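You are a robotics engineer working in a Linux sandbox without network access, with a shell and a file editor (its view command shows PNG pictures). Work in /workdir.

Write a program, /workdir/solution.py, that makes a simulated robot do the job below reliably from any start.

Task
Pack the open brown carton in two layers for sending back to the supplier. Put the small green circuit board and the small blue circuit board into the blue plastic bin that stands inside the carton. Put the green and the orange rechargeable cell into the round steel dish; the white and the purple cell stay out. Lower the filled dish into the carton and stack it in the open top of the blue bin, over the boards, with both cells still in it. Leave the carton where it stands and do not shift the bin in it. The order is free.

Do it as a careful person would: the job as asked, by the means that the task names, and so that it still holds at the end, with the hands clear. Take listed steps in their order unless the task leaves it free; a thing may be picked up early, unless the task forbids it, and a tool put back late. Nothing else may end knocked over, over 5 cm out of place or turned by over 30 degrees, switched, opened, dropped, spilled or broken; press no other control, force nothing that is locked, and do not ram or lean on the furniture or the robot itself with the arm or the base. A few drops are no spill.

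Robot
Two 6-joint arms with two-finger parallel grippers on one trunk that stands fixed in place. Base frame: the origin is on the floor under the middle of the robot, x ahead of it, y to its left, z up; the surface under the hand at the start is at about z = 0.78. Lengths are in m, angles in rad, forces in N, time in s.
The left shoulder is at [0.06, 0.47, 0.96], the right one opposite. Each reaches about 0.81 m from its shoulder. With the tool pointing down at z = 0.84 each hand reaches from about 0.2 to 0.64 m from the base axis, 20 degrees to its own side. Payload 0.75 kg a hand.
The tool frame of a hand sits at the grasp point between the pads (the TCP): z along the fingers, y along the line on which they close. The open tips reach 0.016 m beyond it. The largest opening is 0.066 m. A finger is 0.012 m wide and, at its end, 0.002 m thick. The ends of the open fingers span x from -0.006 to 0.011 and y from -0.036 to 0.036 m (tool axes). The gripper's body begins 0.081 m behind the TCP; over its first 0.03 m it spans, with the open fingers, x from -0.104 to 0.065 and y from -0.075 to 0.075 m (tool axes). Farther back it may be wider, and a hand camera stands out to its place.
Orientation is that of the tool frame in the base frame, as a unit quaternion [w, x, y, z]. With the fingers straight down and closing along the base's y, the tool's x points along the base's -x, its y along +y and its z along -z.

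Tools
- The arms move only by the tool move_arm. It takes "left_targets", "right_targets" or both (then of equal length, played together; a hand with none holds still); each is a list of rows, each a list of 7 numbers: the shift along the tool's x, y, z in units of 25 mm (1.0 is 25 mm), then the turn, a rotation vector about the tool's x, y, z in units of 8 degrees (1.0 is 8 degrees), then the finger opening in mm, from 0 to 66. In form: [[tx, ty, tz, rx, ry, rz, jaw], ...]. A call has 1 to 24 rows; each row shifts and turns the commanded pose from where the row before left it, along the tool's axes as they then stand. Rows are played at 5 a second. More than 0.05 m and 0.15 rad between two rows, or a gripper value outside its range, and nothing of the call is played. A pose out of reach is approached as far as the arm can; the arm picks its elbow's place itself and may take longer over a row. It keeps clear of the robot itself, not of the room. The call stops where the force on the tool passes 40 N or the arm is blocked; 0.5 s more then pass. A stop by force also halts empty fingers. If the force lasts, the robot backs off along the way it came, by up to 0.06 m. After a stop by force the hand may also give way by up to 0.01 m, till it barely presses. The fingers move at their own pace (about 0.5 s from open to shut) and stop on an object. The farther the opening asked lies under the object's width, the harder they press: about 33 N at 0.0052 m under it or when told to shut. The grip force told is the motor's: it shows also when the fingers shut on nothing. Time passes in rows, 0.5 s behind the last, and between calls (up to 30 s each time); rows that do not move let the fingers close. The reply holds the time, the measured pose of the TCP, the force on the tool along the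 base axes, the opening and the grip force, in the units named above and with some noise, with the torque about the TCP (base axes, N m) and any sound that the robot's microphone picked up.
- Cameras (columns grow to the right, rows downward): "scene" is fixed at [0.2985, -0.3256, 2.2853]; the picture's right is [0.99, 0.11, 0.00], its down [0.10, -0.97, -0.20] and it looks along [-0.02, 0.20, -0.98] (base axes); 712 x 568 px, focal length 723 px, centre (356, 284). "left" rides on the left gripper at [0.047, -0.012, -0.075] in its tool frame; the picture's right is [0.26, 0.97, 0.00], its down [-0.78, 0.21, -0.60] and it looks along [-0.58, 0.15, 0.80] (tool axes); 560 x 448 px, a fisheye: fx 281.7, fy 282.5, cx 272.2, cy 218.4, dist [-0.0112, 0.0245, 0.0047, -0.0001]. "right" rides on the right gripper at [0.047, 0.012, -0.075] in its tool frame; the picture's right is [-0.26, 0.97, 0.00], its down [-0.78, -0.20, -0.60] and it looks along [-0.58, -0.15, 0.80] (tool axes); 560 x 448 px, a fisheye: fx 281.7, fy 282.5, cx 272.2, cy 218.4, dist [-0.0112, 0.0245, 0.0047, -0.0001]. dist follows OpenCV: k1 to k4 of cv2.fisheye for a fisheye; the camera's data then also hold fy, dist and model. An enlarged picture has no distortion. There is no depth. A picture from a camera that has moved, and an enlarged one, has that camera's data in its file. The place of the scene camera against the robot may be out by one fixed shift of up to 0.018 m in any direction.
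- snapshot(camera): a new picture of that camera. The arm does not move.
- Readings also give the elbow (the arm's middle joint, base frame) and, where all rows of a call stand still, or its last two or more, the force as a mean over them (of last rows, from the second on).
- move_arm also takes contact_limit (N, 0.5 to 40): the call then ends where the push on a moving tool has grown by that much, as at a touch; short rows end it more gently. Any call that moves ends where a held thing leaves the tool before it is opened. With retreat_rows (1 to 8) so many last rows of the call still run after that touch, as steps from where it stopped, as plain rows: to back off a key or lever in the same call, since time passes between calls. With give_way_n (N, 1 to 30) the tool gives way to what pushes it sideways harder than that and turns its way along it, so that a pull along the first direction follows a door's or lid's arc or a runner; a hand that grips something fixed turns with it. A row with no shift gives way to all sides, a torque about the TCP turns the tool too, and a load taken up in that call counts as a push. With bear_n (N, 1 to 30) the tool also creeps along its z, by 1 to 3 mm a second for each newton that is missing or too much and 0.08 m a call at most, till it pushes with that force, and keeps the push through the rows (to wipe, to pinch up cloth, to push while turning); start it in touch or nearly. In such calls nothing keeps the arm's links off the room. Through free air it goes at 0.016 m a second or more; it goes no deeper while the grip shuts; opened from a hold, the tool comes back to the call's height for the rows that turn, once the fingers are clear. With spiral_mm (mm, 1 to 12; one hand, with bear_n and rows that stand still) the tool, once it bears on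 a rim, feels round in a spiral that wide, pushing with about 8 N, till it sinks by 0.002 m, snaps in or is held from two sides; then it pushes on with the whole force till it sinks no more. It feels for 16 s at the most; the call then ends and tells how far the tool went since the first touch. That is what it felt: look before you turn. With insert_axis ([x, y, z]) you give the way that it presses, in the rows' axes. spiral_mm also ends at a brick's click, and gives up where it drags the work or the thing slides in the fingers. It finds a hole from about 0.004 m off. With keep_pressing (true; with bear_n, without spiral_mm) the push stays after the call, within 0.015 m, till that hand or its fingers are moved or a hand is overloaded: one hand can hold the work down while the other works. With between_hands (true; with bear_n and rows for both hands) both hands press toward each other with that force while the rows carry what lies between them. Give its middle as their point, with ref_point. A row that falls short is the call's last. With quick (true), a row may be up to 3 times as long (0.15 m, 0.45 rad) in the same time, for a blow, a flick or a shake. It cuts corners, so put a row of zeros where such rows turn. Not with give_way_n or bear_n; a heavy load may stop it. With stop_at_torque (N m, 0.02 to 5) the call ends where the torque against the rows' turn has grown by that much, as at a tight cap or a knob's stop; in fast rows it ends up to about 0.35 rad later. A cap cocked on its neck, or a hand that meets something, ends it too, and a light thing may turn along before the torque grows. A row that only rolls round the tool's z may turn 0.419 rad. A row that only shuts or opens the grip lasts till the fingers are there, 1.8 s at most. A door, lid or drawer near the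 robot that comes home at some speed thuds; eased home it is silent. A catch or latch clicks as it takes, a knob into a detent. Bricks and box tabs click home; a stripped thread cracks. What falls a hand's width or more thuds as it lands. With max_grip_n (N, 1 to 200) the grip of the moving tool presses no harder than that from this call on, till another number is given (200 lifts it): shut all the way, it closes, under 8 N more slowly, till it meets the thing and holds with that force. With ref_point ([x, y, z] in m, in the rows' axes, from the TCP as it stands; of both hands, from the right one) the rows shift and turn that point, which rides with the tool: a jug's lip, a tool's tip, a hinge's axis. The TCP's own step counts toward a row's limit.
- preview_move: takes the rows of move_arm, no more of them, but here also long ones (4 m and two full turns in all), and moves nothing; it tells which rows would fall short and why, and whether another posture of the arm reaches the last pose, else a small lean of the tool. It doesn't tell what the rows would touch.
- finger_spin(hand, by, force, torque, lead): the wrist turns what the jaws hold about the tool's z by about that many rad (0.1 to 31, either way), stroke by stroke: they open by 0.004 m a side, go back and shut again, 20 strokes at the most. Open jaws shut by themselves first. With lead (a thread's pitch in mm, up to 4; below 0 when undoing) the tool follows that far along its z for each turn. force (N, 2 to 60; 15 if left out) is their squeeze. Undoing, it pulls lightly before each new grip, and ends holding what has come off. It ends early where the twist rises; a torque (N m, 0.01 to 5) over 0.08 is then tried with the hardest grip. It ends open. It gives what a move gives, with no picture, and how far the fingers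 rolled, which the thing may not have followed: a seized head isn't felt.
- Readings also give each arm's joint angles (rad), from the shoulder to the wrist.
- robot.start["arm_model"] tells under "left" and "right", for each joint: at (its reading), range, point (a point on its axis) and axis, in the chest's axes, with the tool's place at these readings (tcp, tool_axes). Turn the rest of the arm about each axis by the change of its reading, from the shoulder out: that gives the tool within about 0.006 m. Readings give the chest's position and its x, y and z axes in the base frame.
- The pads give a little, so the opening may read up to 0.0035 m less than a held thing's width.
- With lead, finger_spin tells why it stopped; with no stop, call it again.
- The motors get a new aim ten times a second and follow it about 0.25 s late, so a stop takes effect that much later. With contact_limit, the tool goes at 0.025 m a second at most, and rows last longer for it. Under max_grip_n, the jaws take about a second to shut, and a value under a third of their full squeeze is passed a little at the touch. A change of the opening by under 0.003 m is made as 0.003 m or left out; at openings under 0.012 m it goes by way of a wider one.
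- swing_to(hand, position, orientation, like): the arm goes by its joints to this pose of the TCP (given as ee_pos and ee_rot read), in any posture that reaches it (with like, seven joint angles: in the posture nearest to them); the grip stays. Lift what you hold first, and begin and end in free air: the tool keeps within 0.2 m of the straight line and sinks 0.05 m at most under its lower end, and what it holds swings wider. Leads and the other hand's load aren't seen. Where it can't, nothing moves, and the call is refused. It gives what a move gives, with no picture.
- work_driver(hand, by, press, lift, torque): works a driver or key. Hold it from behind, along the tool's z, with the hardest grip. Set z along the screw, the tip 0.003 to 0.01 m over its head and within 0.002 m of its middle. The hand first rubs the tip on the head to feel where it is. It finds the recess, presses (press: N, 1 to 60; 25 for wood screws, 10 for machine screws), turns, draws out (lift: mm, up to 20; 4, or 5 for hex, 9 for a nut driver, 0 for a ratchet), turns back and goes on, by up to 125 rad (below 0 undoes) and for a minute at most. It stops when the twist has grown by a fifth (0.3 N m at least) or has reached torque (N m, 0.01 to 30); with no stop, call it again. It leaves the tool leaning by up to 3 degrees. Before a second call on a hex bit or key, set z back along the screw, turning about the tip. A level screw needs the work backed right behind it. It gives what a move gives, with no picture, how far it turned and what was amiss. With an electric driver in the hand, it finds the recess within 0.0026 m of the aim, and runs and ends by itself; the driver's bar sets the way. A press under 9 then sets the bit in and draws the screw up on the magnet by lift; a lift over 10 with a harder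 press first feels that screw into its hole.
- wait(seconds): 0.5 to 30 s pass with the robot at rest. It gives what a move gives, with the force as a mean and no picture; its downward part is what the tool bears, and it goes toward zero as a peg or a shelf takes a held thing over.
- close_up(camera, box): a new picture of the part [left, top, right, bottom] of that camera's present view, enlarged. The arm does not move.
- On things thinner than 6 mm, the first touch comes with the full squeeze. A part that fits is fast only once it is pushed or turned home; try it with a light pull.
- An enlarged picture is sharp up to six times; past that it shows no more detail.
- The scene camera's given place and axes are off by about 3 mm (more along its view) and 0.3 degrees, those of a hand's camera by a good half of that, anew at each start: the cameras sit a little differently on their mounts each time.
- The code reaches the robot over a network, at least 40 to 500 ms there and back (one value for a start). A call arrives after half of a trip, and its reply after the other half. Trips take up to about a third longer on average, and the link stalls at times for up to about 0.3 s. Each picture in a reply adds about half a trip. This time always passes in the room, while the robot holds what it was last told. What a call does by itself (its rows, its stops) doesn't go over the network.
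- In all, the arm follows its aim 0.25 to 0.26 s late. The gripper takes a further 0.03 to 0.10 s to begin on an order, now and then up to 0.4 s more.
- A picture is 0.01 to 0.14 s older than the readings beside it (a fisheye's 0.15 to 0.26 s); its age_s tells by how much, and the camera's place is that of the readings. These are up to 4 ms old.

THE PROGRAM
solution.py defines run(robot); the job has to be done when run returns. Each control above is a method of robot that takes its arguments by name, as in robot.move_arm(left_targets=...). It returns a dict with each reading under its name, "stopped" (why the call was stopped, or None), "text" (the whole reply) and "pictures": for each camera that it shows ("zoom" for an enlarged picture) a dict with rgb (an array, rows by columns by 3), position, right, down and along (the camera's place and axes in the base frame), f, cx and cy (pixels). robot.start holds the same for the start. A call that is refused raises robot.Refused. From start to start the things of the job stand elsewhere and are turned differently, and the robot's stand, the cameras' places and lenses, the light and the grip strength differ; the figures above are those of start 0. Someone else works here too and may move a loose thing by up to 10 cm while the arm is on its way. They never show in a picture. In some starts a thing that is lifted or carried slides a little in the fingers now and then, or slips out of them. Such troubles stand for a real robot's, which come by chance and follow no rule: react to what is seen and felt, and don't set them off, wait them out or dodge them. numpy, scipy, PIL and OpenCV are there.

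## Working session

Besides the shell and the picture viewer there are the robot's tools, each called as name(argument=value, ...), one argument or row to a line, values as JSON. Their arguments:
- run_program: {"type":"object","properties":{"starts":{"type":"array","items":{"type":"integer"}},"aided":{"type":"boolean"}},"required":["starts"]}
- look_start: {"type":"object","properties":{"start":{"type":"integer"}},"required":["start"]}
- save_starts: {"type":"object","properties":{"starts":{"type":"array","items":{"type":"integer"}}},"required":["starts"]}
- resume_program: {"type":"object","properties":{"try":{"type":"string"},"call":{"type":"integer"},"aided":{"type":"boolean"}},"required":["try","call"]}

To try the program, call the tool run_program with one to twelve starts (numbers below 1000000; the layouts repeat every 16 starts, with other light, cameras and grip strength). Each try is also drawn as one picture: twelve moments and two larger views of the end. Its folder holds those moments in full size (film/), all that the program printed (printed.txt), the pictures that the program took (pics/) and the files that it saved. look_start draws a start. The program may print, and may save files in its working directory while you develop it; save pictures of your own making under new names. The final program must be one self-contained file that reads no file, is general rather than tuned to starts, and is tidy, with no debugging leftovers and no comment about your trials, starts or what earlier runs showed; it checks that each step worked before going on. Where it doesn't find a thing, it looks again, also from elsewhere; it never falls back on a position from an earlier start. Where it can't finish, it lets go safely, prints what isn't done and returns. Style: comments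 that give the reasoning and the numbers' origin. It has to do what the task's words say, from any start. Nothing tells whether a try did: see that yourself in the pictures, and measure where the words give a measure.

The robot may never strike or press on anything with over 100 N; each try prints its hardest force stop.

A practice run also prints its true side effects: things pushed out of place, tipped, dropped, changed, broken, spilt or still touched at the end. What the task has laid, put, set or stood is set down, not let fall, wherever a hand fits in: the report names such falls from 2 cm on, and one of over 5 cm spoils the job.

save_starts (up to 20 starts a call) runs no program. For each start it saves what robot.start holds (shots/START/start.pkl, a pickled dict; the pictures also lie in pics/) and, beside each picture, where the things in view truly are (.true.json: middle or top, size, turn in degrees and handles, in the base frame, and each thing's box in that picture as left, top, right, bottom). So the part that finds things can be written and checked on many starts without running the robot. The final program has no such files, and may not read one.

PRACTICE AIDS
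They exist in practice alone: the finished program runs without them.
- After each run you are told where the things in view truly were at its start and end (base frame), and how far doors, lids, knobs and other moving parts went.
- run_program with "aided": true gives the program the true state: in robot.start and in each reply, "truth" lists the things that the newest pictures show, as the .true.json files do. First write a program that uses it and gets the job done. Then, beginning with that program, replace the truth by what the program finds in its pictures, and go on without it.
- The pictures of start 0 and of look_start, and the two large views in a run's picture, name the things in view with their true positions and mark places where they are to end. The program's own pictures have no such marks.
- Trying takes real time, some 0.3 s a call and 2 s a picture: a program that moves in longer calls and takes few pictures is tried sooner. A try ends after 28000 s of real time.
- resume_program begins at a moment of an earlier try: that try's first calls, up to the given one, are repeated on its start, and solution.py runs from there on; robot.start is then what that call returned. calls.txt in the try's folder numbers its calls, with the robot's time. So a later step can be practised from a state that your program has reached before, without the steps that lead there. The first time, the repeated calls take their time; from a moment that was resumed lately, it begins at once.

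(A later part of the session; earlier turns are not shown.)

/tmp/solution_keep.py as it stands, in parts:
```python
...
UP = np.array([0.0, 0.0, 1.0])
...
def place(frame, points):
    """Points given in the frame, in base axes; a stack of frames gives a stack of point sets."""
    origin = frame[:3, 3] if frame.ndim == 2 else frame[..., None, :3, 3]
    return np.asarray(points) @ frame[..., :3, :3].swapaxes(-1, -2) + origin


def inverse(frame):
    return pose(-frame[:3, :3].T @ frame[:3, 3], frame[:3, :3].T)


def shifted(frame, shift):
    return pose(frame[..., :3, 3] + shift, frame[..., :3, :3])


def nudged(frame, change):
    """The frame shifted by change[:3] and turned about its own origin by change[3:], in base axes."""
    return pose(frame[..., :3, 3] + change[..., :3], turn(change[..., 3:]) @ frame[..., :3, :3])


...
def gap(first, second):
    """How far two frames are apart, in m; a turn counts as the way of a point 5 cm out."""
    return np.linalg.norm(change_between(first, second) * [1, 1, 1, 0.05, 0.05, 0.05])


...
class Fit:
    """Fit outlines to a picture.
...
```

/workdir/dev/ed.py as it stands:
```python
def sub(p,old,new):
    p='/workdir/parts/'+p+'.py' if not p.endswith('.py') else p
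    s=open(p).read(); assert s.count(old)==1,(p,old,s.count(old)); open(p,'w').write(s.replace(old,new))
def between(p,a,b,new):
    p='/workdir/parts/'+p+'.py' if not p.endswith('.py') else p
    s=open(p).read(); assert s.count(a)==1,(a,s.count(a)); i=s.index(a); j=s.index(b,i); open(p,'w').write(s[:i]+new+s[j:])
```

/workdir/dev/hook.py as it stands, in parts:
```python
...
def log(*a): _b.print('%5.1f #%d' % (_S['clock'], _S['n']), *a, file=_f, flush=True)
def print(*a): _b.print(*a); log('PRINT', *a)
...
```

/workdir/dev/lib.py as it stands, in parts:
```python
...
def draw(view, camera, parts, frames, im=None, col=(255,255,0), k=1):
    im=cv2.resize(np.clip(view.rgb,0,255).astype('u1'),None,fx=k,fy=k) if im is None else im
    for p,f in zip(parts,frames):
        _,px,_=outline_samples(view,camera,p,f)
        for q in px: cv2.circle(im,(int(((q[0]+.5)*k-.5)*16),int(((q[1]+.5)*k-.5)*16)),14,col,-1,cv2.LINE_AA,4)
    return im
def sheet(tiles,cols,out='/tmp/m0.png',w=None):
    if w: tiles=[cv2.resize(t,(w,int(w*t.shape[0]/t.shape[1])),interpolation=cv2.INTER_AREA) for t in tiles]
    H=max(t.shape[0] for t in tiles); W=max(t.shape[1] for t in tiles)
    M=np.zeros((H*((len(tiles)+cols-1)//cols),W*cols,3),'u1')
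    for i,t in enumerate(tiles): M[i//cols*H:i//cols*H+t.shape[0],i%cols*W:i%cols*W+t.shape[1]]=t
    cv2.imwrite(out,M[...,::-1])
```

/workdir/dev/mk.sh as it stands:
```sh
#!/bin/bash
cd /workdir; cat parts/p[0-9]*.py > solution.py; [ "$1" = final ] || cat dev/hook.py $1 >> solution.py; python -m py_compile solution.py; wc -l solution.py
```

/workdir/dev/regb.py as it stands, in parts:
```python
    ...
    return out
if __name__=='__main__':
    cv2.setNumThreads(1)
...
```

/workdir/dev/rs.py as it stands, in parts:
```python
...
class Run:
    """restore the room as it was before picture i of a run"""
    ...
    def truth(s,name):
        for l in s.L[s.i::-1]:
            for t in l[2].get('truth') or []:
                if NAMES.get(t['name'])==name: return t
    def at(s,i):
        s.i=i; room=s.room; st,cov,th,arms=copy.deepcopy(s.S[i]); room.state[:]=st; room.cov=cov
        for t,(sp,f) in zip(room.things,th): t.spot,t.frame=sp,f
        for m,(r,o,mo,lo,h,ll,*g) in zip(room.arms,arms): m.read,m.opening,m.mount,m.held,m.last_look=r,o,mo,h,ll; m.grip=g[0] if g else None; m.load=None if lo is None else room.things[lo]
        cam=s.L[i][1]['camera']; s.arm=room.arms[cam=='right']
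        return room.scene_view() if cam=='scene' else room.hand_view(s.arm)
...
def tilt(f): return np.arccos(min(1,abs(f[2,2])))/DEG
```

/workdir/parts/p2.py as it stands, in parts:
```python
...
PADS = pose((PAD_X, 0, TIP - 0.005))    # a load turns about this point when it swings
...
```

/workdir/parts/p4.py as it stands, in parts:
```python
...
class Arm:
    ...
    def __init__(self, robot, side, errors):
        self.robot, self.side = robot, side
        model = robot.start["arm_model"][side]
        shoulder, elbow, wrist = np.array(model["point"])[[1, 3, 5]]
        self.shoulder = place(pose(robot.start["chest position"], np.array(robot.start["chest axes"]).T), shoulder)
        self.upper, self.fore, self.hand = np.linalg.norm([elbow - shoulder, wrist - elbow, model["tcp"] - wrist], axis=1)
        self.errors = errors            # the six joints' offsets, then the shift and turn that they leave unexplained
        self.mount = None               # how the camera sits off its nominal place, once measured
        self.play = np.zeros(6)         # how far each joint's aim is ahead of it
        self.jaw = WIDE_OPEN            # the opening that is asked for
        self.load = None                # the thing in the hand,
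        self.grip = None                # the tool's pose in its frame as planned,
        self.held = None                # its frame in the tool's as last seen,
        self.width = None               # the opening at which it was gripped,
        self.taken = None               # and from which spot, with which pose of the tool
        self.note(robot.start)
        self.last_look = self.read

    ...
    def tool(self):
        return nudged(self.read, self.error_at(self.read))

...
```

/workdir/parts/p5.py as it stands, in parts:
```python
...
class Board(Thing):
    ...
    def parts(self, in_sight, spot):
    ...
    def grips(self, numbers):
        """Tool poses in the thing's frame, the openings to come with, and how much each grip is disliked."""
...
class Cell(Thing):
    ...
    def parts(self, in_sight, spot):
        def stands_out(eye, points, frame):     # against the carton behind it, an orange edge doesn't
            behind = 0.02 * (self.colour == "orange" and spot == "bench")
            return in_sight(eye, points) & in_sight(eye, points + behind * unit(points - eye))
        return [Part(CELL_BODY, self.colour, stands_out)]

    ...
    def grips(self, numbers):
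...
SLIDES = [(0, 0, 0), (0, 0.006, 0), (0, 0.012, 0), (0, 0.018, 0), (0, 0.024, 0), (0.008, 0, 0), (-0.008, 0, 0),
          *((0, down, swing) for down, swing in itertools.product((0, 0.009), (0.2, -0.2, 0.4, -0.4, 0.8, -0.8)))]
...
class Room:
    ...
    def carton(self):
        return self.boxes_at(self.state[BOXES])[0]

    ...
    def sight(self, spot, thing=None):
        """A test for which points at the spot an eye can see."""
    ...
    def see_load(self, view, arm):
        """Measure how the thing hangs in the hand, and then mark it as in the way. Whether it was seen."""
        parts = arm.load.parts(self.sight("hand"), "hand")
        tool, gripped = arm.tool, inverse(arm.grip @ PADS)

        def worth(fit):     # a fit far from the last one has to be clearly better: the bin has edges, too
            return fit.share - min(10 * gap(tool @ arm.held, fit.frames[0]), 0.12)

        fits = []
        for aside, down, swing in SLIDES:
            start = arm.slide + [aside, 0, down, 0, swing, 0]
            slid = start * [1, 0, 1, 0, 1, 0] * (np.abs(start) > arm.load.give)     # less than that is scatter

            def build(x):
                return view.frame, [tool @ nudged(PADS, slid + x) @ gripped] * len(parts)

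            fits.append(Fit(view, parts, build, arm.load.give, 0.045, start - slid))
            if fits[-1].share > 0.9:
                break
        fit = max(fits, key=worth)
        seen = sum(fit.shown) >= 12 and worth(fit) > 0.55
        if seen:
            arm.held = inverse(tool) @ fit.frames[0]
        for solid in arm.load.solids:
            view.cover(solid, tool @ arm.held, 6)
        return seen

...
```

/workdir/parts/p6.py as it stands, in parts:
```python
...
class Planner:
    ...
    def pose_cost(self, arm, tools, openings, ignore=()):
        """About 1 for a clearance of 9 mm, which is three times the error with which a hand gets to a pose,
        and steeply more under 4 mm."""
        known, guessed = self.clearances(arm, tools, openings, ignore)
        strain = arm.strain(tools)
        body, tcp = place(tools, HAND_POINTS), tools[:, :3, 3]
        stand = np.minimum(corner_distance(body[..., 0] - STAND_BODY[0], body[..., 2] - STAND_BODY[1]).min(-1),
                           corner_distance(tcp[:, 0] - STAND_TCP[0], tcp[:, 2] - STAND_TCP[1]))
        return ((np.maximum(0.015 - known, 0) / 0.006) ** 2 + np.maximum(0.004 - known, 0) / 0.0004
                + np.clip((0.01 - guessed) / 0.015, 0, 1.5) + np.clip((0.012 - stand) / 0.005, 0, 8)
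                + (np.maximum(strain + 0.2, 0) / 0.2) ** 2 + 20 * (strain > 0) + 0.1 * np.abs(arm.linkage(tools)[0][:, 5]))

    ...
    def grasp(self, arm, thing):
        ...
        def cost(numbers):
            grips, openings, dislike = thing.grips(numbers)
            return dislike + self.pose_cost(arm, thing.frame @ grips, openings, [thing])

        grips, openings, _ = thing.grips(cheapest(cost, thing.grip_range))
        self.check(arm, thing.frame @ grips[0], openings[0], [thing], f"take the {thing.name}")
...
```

```bash
cd /workdir && grep " load " runs/024_start7/log.txt | tail -9 | sed -E "s/\[('[0-9]+:[0-9.]+',? ?)+\]//" | cut -c1-200; grep -e "#19[2-9] look" -e "#2[01][0-9] look" runs/024_start7/log.txt | cut -c1-120;  grep " load " runs/024_start14/log.txt | sed -n '6,9p' | sed -E "s/\[('[0-9]+:[0-9.]+',? ?)+\]//" | cut -c1-200
python - <<'E'
exec(open('/workdir/dev/rs.py').read())
T=[]
for run,ii in (('024_start7',(195,200,207,215)),('024_start14',(108,110))):
    R=Run(run)
    for i in ii:
        v=R.at(i); fits.clear(); b=v.blind.copy(); R.room.see_load(v,R.arm); v.blind=b
        T.append(draw(v,v.frame,R.arm.load.parts(R.room.sight('hand'),'hand'),[R.arm.tool@R.arm.held]*2))
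sheet(T,3)
E
```

```text
276.0 #195   load True  held [-0.9 54.  53.6] [ 326.4 -358.6  806.8] yaw 2 tilt 1.7 true [ 323. -361.  829.] yaw 52.0 tilt 2 z [0.805, 0.852]
280.6 #197   load True  held [-1.3 52.8 51.6] [ 325.4 -362.5 1005.7] yaw 1 tilt 2.0 true [ 321. -362. 1026.] yaw 52.0 tilt 2 z [1.002, 1.051]
290.3 #200   load True  held [-3.3 48.6 46.8] [ 336.7   44.4 1002.8] yaw -47 tilt 12.9 true [ 343.   49. 1019.] yaw 4.0 tilt 7 z [0.986, 1.053]
299.6 #207   load True  held [-0.3 47.2 40.1] [331.2  47.7 913. ] yaw -47 tilt 6.4 true [341.  51. 924.] yaw 6.0 tilt 2 z [0.899, 0.948]
315.8 #215   load True  held [ 3.7 49.8 63.7] [ 243.1 -509.4 1009. ] yaw -2 tilt 21.8 true [ 240. -497. 1022.] yaw 51.0 tilt 19 z [0.972, 1.072]
351.6 #240   load True  held [  0.  -54.4  53. ] [ 330.  -349.   808.8] yaw 1 tilt 1.5 true [ 325. -349.  830.] yaw 55.0 tilt 1 z [0.807, 0.854]
356.0 #242   load True  held [ -0.2 -54.5  52.7] [ 328.5 -348.2 1003.9] yaw 2 tilt 0.8 true [ 323. -347. 1025.] yaw 55.0 tilt 1 z [1.002, 1.048]
363.4 #245   load True  held [  0.8 -55.1  55.1] [337.9  48.7 998.3] yaw 70 tilt 6.0 true [ 337.   50. 1022.] yaw 125.0 tilt 7 z [0.989, 1.055]
371.5 #251   load True  held [  0.6 -54.4  53.4] [335.2  46.9 905.9] yaw 71 tilt 6.5 true [336.  47. 928.] yaw 125.0 tilt 7 z [0.896, 0.959]
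276.0 #195 look right [ 326.3 -428.1  837.7] yaw -179 tilt 20.8 open 2.5 off [ 2.3  0.5 -0.3 -4.5 -1.7 -0.2] []
280.6 #197 look right [ 325.4 -430.2 1035.2] yaw -179 tilt 20.8 open 2.5 off [ 2.3  0.5 -0.3 -4.5 -1.7 -0.2] []
290.3 #200 look right [ 290.6    8.1 1036.5] yaw 134 tilt 14.2 open 2.5 off [ 2.3  0.5 -0.3 -4.5 -1.7 -0.2] []
299.6 #207 look right [290.2   6.8 934.7] yaw 135 tilt 19.8 open 2.5 off [ 2.3  0.5 -0.3 -4.5 -1.7 -0.2] []
315.8 #215 look right [ 246.4 -562.3 1070.2] yaw 180 tilt 2.8 open 2.2 off [ 2.3  0.5 -0.3 -4.5 -1.7 -0.2] []
139.2 #87   load True  held [13.8 22.4 26.7] [387.2 177.7 810.1] yaw 23 tilt 1.7 true [382. 177. 822.] yaw 23.0 tilt 0 z [0.811, 0.833]
170.4 #108   load True  held [ -8.1 -22.2  25.8] [355.8 222.6 810. ] yaw 51 tilt 1.0 true [351. 222. 821.] yaw 51.0 tilt 0 z [0.81, 0.832]
173.5 #110   load False  held [ -8.1 -22.2  25.8] [ 354.8  222.4 1006.8] yaw 51 tilt 0.9 true [342. 232. 992.] yaw 48.0 tilt 56 z [0.956, 1.029]
213.4 #136   load True  held [ -7.5 -22.   25.7] [358.4 220.3 810.3] yaw 51 tilt 0.9 true [354. 220. 821.] yaw 51.0 tilt 0 z [0.81, 0.832]
```

View /tmp/m0.png

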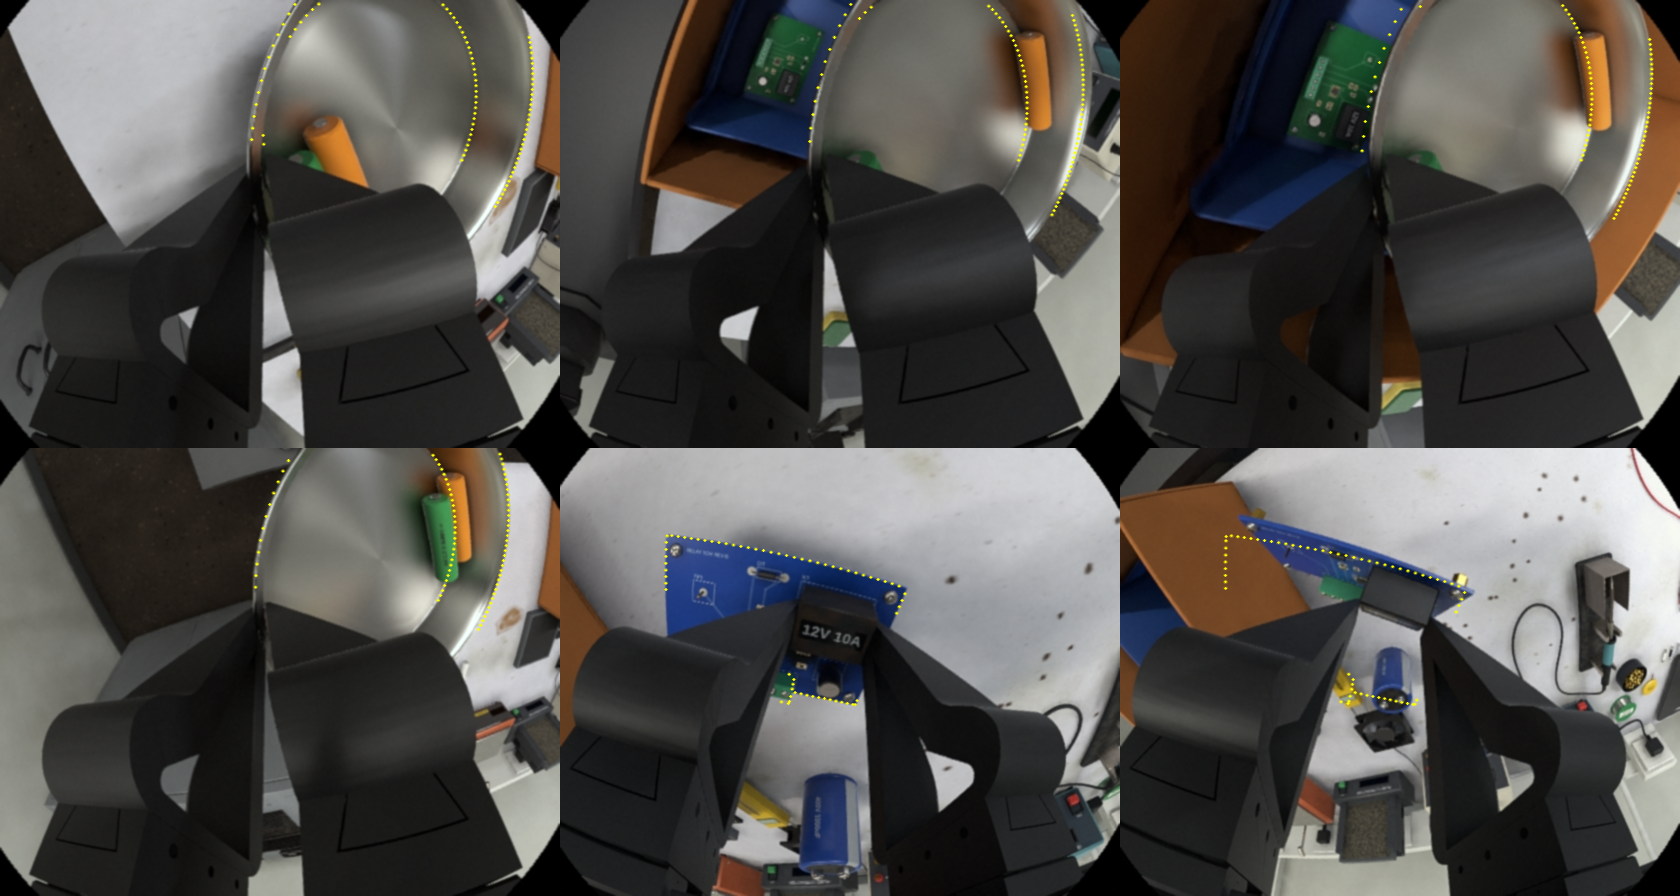

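```bash
cd /workdir && cat dev/regd.py; python - <<'E'
exec(open('/workdir/dev/rs.py').read())
import re
T=[]
for run,ii in (('024_start7',(195,245)),('024_start51',None),('024_start14',None),('024_start40',None),('024_start57',None)):
    R=Run(run)
    if ii is None: ii=[int(m[1]) for m in (re.match(r"\s*[\d.]+ #(\d+)   load .*",l) for l in open('/workdir/runs/%s/log.txt'%run)) if m][-2:-1]
    for i in ii:
        v=R.at(i); fits.clear(); b=v.blind.copy(); R.room.see_load(v,R.arm); v.blind=b
        im=draw(v,v.frame,R.arm.load.parts(R.room.sight('hand'),'hand'),[R.arm.tool@R.arm.held]*2,k=2)
        T.append(im[:560,:800] if R.arm.held[1,3]<0 else im[:560,320:])
sheet(T,2)
E
```

```text
exec(open('/workdir/dev/rs.py').read())
import re,os,multiprocessing as mp
cv2.setNumThreads(1)
def cases():
    C=[]
    for run in [r.split('/')[-2] for a in ('017','018','02[13-9]','03') for r in sorted(glob.glob('/workdir/runs/%s*/states.pkl'%a))]:
        R=None
        for l in open('/workdir/runs/%s/log.txt'%run):
            m=re.match(r"\s*[\d.]+ #(\d+)   load (True|False)",l)
            if not m or run.startswith('021'): continue
            R=R or Run(run); i=int(m[1])
            if i in R.S and R.S[i][3][1][3]==4 and R.L[i][2].get('truth'):
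                v=R.at(i); a=R.arm; C.append(dict(id='%s#%d'%(run.replace('_start','/'),i),v=v,blind=v.blind.copy(),room=R.room,arm=a,read=a.read,err=a.errors.copy(),held=a.held,grip=a.grip,load=a.load,t=R.truth('dish')))
    return C
def ev(c,fake):
    a=c['arm']; a.read=c['read']; a.errors[:]=c['err']; a.load=c['load']; a.held=shifted(c['held'],-fake*UP); a.grip=inverse(shifted(inverse(c['grip']),-fake*UP)); c['v'].blind=c['blind'].copy()
    fits.clear(); ok=c['room'].see_load(c['v'],a); f=a.tool@a.held; t=c['t']
    return ok,(place(f,UP*.021)[2]-t['centre'][2])*1000,tilt(f)-t['tilt'],max(x.share for x,_,_ in fits)
def report(C,tag,fakes=(0,0.012),verbose=False):
    s=tag
    for fake in fakes:
        O=np.array([ev(c,fake) for c in C]); ok=O[:,0]>0; med=np.median(O[ok,1]); bad=ok&(np.abs(O[:,1]-med)>5)
        s+=' | lost %d bad %d z %.1f mad %.1f tilt %.1f mad %.1f share %.2f'%((~ok).sum(),bad.sum(),med,np.mean(np.abs(O[ok,1]-med)),np.median(O[ok,2]),np.mean(np.abs(O[ok,2])),O[:,3].mean())
        if verbose: print([(c['id'],*o[1:].round(2).tolist()) for c,o,b,k in zip(C,O,bad,ok) if b or not k])
    print(s,flush=True)
```

View /tmp/m0.png

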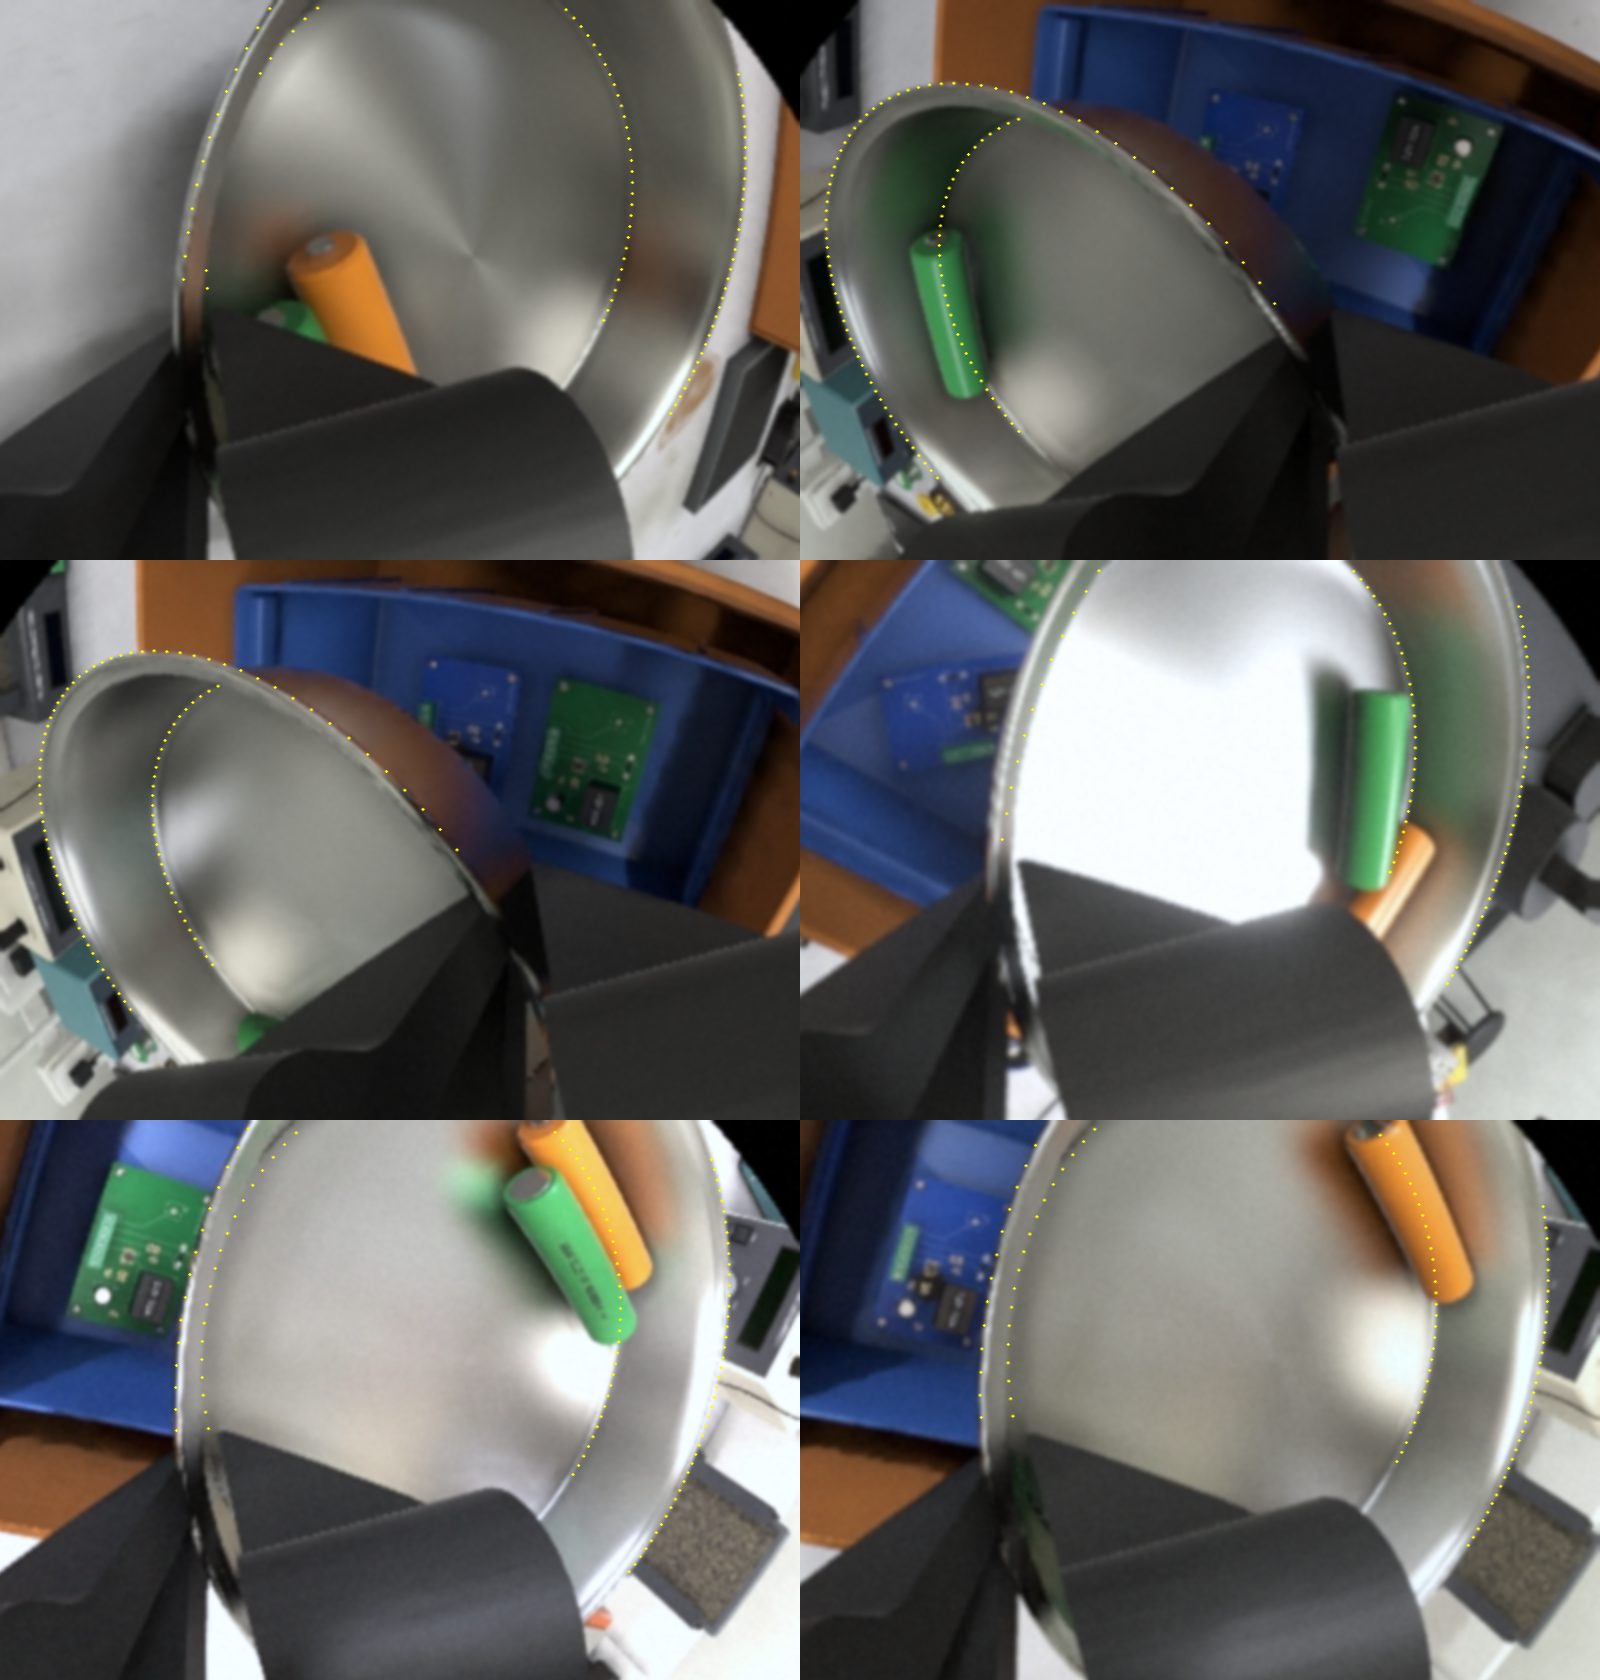

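```bash
cd /workdir && cat > dev/regs.py <<'E'
"""sequential in-hand regression: own estimates are carried on"""
exec(open('/workdir/dev/rs.py').read())
import re,os,collections,multiprocessing as mp
cv2.setNumThreads(1)
VAR=os.environ.get('VAR')
if VAR: exec(open(VAR).read())
def one(run):
    R=Run(run); out=[]; eps=[]; 
    for l in open('/workdir/runs/%s/log.txt'%run):
        if ' jaw 0 ' in l: eps.append([])
        m=re.match(r"\s*[\d.]+ #(\d+)   load (True|False)",l)
        if m and int(m[1]) in R.S and eps: eps[-1].append(int(m[1]))
    for ep in eps:
        for fake in (0,0.012):
            held=None
            for k,i in enumerate(ep):
                v=R.at(i); arm=R.arm; kind=arm.load.name.split()[-1]; t=R.truth(arm.load.name)
                if arm.grip is None or (KIND and kind!=KIND): break
                if held is not None: arm.held=held
                if fake and k>=1:
                    d=fake if kind=='dish' else 0.007
                    arm.grip=inverse(shifted(inverse(arm.grip),-d*UP))
                    if k==1: arm.held=shifted(arm.held,-d*UP)
                fits.clear(); t0=time.process_time(); ok=R.room.see_load(v,arm); dt=time.process_time()-t0; held=arm.held; f=arm.tool@arm.held
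                c=place(f,UP*{'d':.021,'b':.011,'c':0}[kind[0]]); off=R.room.carton[:3,3]-np.array(R.truth('carton')['centre'])
                e=(c-t['centre']-off*[1,1,0])*1000; et=0 if kind=='cell' else tilt(f)-t['tilt']
                conf=kind+('' if kind!='dish' else ' A' if (arm.held[1,3]<0)==(arm.side=='right') else ' B')
                if not fake or k>=1: out.append((conf,fake,'%s#%d'%(run.replace('_start','/'),i),ok,np.hypot(*e[:2]),e[2],et,max(x.share for x,_,_ in fits),dt))
    return out
KIND=os.environ.get('KIND')
if __name__=='__main__':
    runs=[r.split('/')[-2] for a in sys.argv[1:] for r in sorted(glob.glob('/workdir/runs/%s*/states.pkl'%a))]
    with mp.Pool() as p: O=sum(p.map(one,runs,1),[])
    S=collections.defaultdict(list)
    for o in O: S[o[:2]].append(o[2:])
    for k in sorted(S):
        L=S[k]; f=lambda o:'%s(%.2f xy%.0f z%.0f t%.0f)'%(o[0],o[5],o[2],o[3],o[4]); ok=[o for o in L if o[1]]; A=np.array([o[2:] for o in ok])
        bad=[o for o in ok if abs(o[3])>5.5 or abs(o[4])>4.5 or o[2]>8]
        print(k,'%d/%d'%(len(ok),len(L)),'xy %.1f z %.1f+-%.1f tilt %.1f+-%.1f share %.2f cpu %.2f'%(A[:,0].mean(),A[:,1].mean(),A[:,1].std(),A[:,2].mean(),A[:,2].std(),A[:,3].mean(),A[:,4].mean()),'\n   lost',[f(o) for o in L if not o[1]][:5],'\n   bad',len(bad),[f(o) for o in bad][:6])
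E
KIND=dish python dev/regs.py 017 018 023 024 | cut -c1-330; nproc
```

```text
('dish A', 0) 16/16 xy 2.7 z -1.2+-0.7 tilt -0.3+-0.4 share 0.93 cpu 0.07 
   lost [] 
   bad 0 []
('dish A', 0.012) 12/12 xy 2.8 z -1.3+-0.9 tilt -0.5+-0.4 share 0.93 cpu 0.08 
   lost [] 
   bad 0 []
('dish B', 0) 69/70 xy 2.6 z 0.8+-2.2 tilt 0.4+-1.1 share 0.84 cpu 0.15 
   lost ['023/35#224(0.59 xy156 z10 t0)'] 
   bad 3 ['024/7#200(0.66 xy5 z4 t6)', '024/7#207(0.67 xy8 z10 t4)', '024/7#215(0.69 xy9 z6 t3)']
('dish B', 0.012) 45/49 xy 5.3 z 1.6+-6.1 tilt 0.2+-1.0 share 0.83 cpu 0.16 
   lost ['017/7#198(0.49 xy3 z21 t-6)', '017/7#203(0.51 xy2 z22 t-6)', '023/35#221(0.57 xy9 z28 t-2)', '024/7#200(0.57 xy2 z1 t0)'] 
   bad 4 ['017/8#192(0.72 xy3 z8 t1)', '017/8#197(0.85 xy2 z6 t2)', '023/35#224(0.70 xy132 z39 t-3)', '024/7#215(0.79 xy10 z-1 t-1)']
2
```

```bash
cd /workdir && python - <<'E'
exec(open('dev/ed.py').read())
between('p5',"        def worth(fit):","        fit = max(fits, key=worth)",'''        def fit_near(slide, spread, reach, start=None):
            def build(x):
                return view.frame, [tool @ nudged(PADS, slide + x) @ gripped] * len(parts)
            return Fit(view, parts, build, spread, reach, start)

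        def worth(fit):     # a fit far from the last one has to be clearly better: the bin has edges, too
            return fit.share - min(10 * gap(tool @ arm.held, fit.frames[0]), 0.12)

        fits = [fit_near(arm.slide, arm.load.give / 5, 0.015)]      # mostly it has not moved
        for aside, down, swing in SLIDES:
            if fits[-1].share > 0.9:
                break
            start = arm.slide + [aside, 0, down, 0, swing, 0]
            slid = start * [1, 0, start[2] > 0, 0, 1, 0] * (np.abs(start) > arm.load.give)      # the rest is scatter
            fits.append(fit_near(slid, arm.load.give, 0.045, start - slid))
''')
sub('p6','''            grips, openings, dislike = thing.grips(numbers)
''','''            grips, openings, dislike = thing.grips(numbers)
            if thing is self.room.dish:     # from outside the rim the camera sees the dish's whole outline, from inside two arcs
                dislike += 3 * (arm.camera_side * (grips[:, :2, 1] * grips[:, :2, 3]).sum(1) < 0)
''')
sub('p4','''        self.errors = errors ''','''        self.camera_side = 1 if side == "right" else -1     # along the tool's y
        self.errors = errors ''')
E
python dev/regs.py 017 018 023 024 | cut -c1-330; python dev/t2.py 0 1 2 3 4 5 6 7 8 9 10 11 12 13 14 15 | grep -e dish -e FAIL | cut -c1-200
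```

```text
('board', 0) 237/238 xy 1.3 z 0.4+-0.8 tilt 0.3+-0.7 share 0.93 cpu 0.07 
   lost ['024/14#110(0.47 xy13 z26 t-56)'] 
   bad 0 []
('board', 0.012) 183/184 xy 1.1 z 0.6+-1.0 tilt 0.4+-0.7 share 0.93 cpu 0.08 
   lost ['024/14#110(0.41 xy13 z33 t-56)'] 
   bad 0 []
('cell', 0) 147/148 xy 2.8 z 0.5+-1.0 tilt 0.0+-0.0 share 0.94 cpu 0.03 
   lost ['017/8#128(0.59 xy4 z-1 t0)'] 
   bad 1 ['024/57#164(0.90 xy8 z3 t0)']
('cell', 0.012) 99/99 xy 3.0 z 1.7+-1.1 tilt 0.0+-0.0 share 0.93 cpu 0.03 
   lost [] 
   bad 2 ['024/57#164(0.91 xy9 z4 t0)', '024/57#168(0.94 xy8 z3 t0)']
('dish A', 0) 16/16 xy 2.4 z -0.9+-0.8 tilt -0.3+-0.5 share 0.92 cpu 0.07 
   lost [] 
   bad 0 []
('dish A', 0.012) 12/12 xy 2.7 z -1.1+-0.9 tilt -0.4+-0.3 share 0.92 cpu 0.06 
   lost [] 
   bad 0 []
('dish B', 0) 69/70 xy 2.5 z 0.5+-1.6 tilt 0.2+-0.6 share 0.85 cpu 0.16 
   lost ['023/35#224(0.62 xy156 z10 t0)'] 
   bad 1 ['024/7#215(0.78 xy10 z-1 t-1)']
('dish B', 0.012) 45/49 xy 2.3 z 0.7+-2.2 tilt 0.2+-0.8 share 0.83 cpu 0.17 
   lost ['017/7#198(0.49 xy3 z21 t-6)', '017/7#203(0.51 xy2 z22 t-6)', '023/35#221(0.58 xy9 z27 t-2)', '023/35#224(0.67 xy147 z40 t3)'] 
   bad 3 ['017/8#192(0.72 xy3 z8 t1)', '017/8#197(0.85 xy3 z7 t2)', '024/7#215(0.77 xy9 z-1 t-1)']
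   dish [ 252.6 -246.5  810.8] yaw 19 lean 21 op 26 c 34 s -0.55 23@1075 23@889 | [282.7 -41.  918.6] yaw 128 lean 15 c 8 s -0.63 rest [-3.1 -3.2  6.9] 6 19@1030 24@1020 0.9s
   dish [ 324.1 -211.5  810.8] yaw -41 lean 21 op 26 c 15 s -0.63 8@1076 7@889 | [282.8 -40.9 918.6] yaw 128 lean 15 c 8 s -0.63 rest [-3.1 -3.1  6.8] 6 7@1050 24@1020 1.0s
   dish [ 305.6 -275.9  810.8] yaw -28 lean 21 op 26 c 15 s -0.72 58@1075 33@889 | [282.4 -40.5 918.6] yaw 128 lean 15 c 8 s -0.63 rest [-3.2 -3.1  6.8] 6 31@1050 25@1020 0.8s
   dish [ 325.2 -203.6  810.8] yaw -65 lean 21 op 26 c 16 s -0.62 14@1076 11@889 | [282.5 -40.9 918.5] yaw 128 lean 15 c 8 s -0.63 rest [-3.3 -3.1  6.8] 6 11@1050 24@1020 1.0s
   dish [ 342.9 -155.7  810.8] yaw -57 lean 21 op 26 c 15 s -0.49 13@1076 9@889 | [283.2   9.2 918.7] yaw 128 lean 15 c 8 s -0.60 rest [-2.6 -3.2  7. ] 6 9@1050 24@1020 1.0s
   dish [ 285.7 -214.5  810.8] yaw -15 lean 21 op 26 c 15 s -0.71 41@1075 33@889 | [282.4   9.5 918.6] yaw 128 lean 15 c 8 s -0.60 rest [-3.2 -3.2  6.9] 6 33@1050 25@1020 0.9s
   dish [ 338.5 -206.   810.8] yaw -56 lean 21 op 26 c 15 s -0.59 13@1076 9@889 | [282.6 -40.8 918.6] yaw 128 lean 15 c 8 s -0.63 rest [-3.2 -3.1  6.8] 6 9@1050 24@1020 1.0s
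   dish [ 324.6 -220.6  810.8] yaw -22 lean 21 op 26 c 15 s -0.66 50@1076 33@889 | [282.8   8.8 918.6] yaw 128 lean 15 c 8 s -0.61 rest [-3.1 -3.2  7. ] 6 32@1050 24@1020 0.9s
   dish [ 256.4 -243.2  810.8] yaw 28 lean 21 op 26 c 28 s -0.53 24@1075 18@889 | [283.1 -41.  918.1] yaw 128 lean 15 c 8 s -0.62 rest [-2.9 -2.9  6.4] 6 18@1030 24@1020 0.9s
   dish [ 257.7 -242.5  810.8] yaw 32 lean 21 op 26 c 42 s -0.52 58@1075 59@889 | [282.2   8.8 918.3] yaw 128 lean 15 c 8 s -0.61 rest [-3.8 -3.1  6.7] 6 22@1030 24@1020 0.8s
   dish [ 385.7 -154.2  810.8] yaw -62 lean 21 op 26 c 15 s -0.39 13@1076 10@889 | [333.2   9.  918.5] yaw 128 lean 15 c 8 s -0.48 rest [-2.7 -3.1  6.9] 6 10@1050 24@1020 1.0s
   dish [ 318.5 -207.1  810.8] yaw -46 lean 21 op 26 c 15 s -0.63 10@1076 7@889 | [282.9 -40.9 918.6] yaw 128 lean 15 c 8 s -0.63 rest [-3.  -3.1  6.9] 6 8@1050 24@1020 1.0s
   dish [ 255.4 -225.5  810.8] yaw 24 lean 21 op 26 c 39 s -0.60 54@1075 54@889 | [282.9   8.7 918.2] yaw 128 lean 15 c 8 s -0.61 rest [-3.1 -3.1  6.7] 6 20@1030 24@1020 0.8s
   dish [ 271.6 -191.3  810.8] yaw 58 lean 21 op 26 c 24 s -0.47 58@1076 41@889 | [282.6  59.3 918.5] yaw 128 lean 15 c 8 s -0.29 rest [-3.2 -3.1  6.8] 6 20@1030 24@1020 0.8s
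   dish [ 350.3 -194.2  810.8] yaw -79 lean 21 op 26 c 15 s -0.57 15@1076 13@889 | [282.8 -40.9 918.6] yaw 128 lean 15 c 8 s -0.63 rest [-3.  -3.2  6.9] 6 13@1050 24@1020 1.0s
   dish [ 301.5 -119.1  810.8] yaw -33 lean 21 op 26 c 15 s -0.47 7@1076 6@889 | [282.8  59.3 918.6] yaw 128 lean 15 c 8 s -0.29 rest [-2.9 -3.2  6.9] 6 6@1050 24@1020 1.1s/workdir/dev/t2.py:21: RuntimeWarning: invalid value encountered in arccos
  out+=['|',fr(g),'c %.0f s %.2f'%(P.clearances(arm,g[None],arm.width+.011)[0][0]*1000,arm.strain(g)),'rest',rest[:3,3]*1000,'%.0f'%(np.arccos(rest[2,2])/DEG)]
```

```bash
cd /workdir && python - <<'E'
exec(open('dev/ed.py').read())
sub('p6','''        and steeply more under 4 mm."""''','''        and steeply more under 4 mm. Where it is to be had for nothing, far more room is taken."""''')
sub('p6','''np.maximum(0.004 - known, 0) / 0.0004
''','''np.maximum(0.004 - known, 0) / 0.0004 + 0.3 * np.exp(-known / 0.02)
''')
E
python dev/t2.py 1 3 4 10 11 15 2>/dev/null | grep -e dish -e FAIL | cut -c1-200; dev/mk.sh
```

```text
   dish [ 329.3 -217.2  810.8] yaw -47 lean 21 op 26 c 25 s -0.63 21@1076 18@889 | [282.2 -40.6 918.6] yaw 128 lean 15 c 9 s -0.63 rest [-3.6 -3.   6.7] 6 18@1050 25@1020 1.0s
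   dish [ 326.6 -207.6  810.8] yaw -69 lean 21 op 26 c 21 s -0.63 20@1076 17@889 | [282.9 -40.7 918.8] yaw 128 lean 15 c 8 s -0.63 rest [-2.8 -3.3  7.1] 6 18@1050 25@1020 1.1s
   dish [ 346.5 -163.   810.8] yaw -64 lean 21 op 26 c 25 s -0.50 23@1076 20@889 | [283.1   8.9 918.4] yaw 128 lean 15 c 8 s -0.61 rest [-2.8 -3.1  6.8] 6 19@1050 24@1020 1.1s
   dish [ 388.5 -161.1  810.8] yaw -68 lean 21 op 26 c 24 s -0.41 23@1076 21@889 | [332.7   9.3 918.6] yaw 128 lean 15 c 8 s -0.47 rest [-3.1 -3.2  6.9] 6 18@1050 25@1020 1.0s
   dish [ 324.8 -215.8  810.8] yaw -55 lean 21 op 26 c 24 s -0.64 22@1076 18@889 | [282.5 -40.7 918.7] yaw 128 lean 15 c 8 s -0.63 rest [-3.2 -3.2  7. ] 6 18@1050 25@1020 1.0s
   dish [ 307.  -123.5  810.8] yaw -38 lean 21 op 26 c 25 s -0.47 16@1076 16@889 | [283.1  59.  918.7] yaw 128 lean 15 c 8 s -0.29 rest [-2.7 -3.3  7.1] 6 16@1050 24@1020 1.0s
1649 solution.py
```

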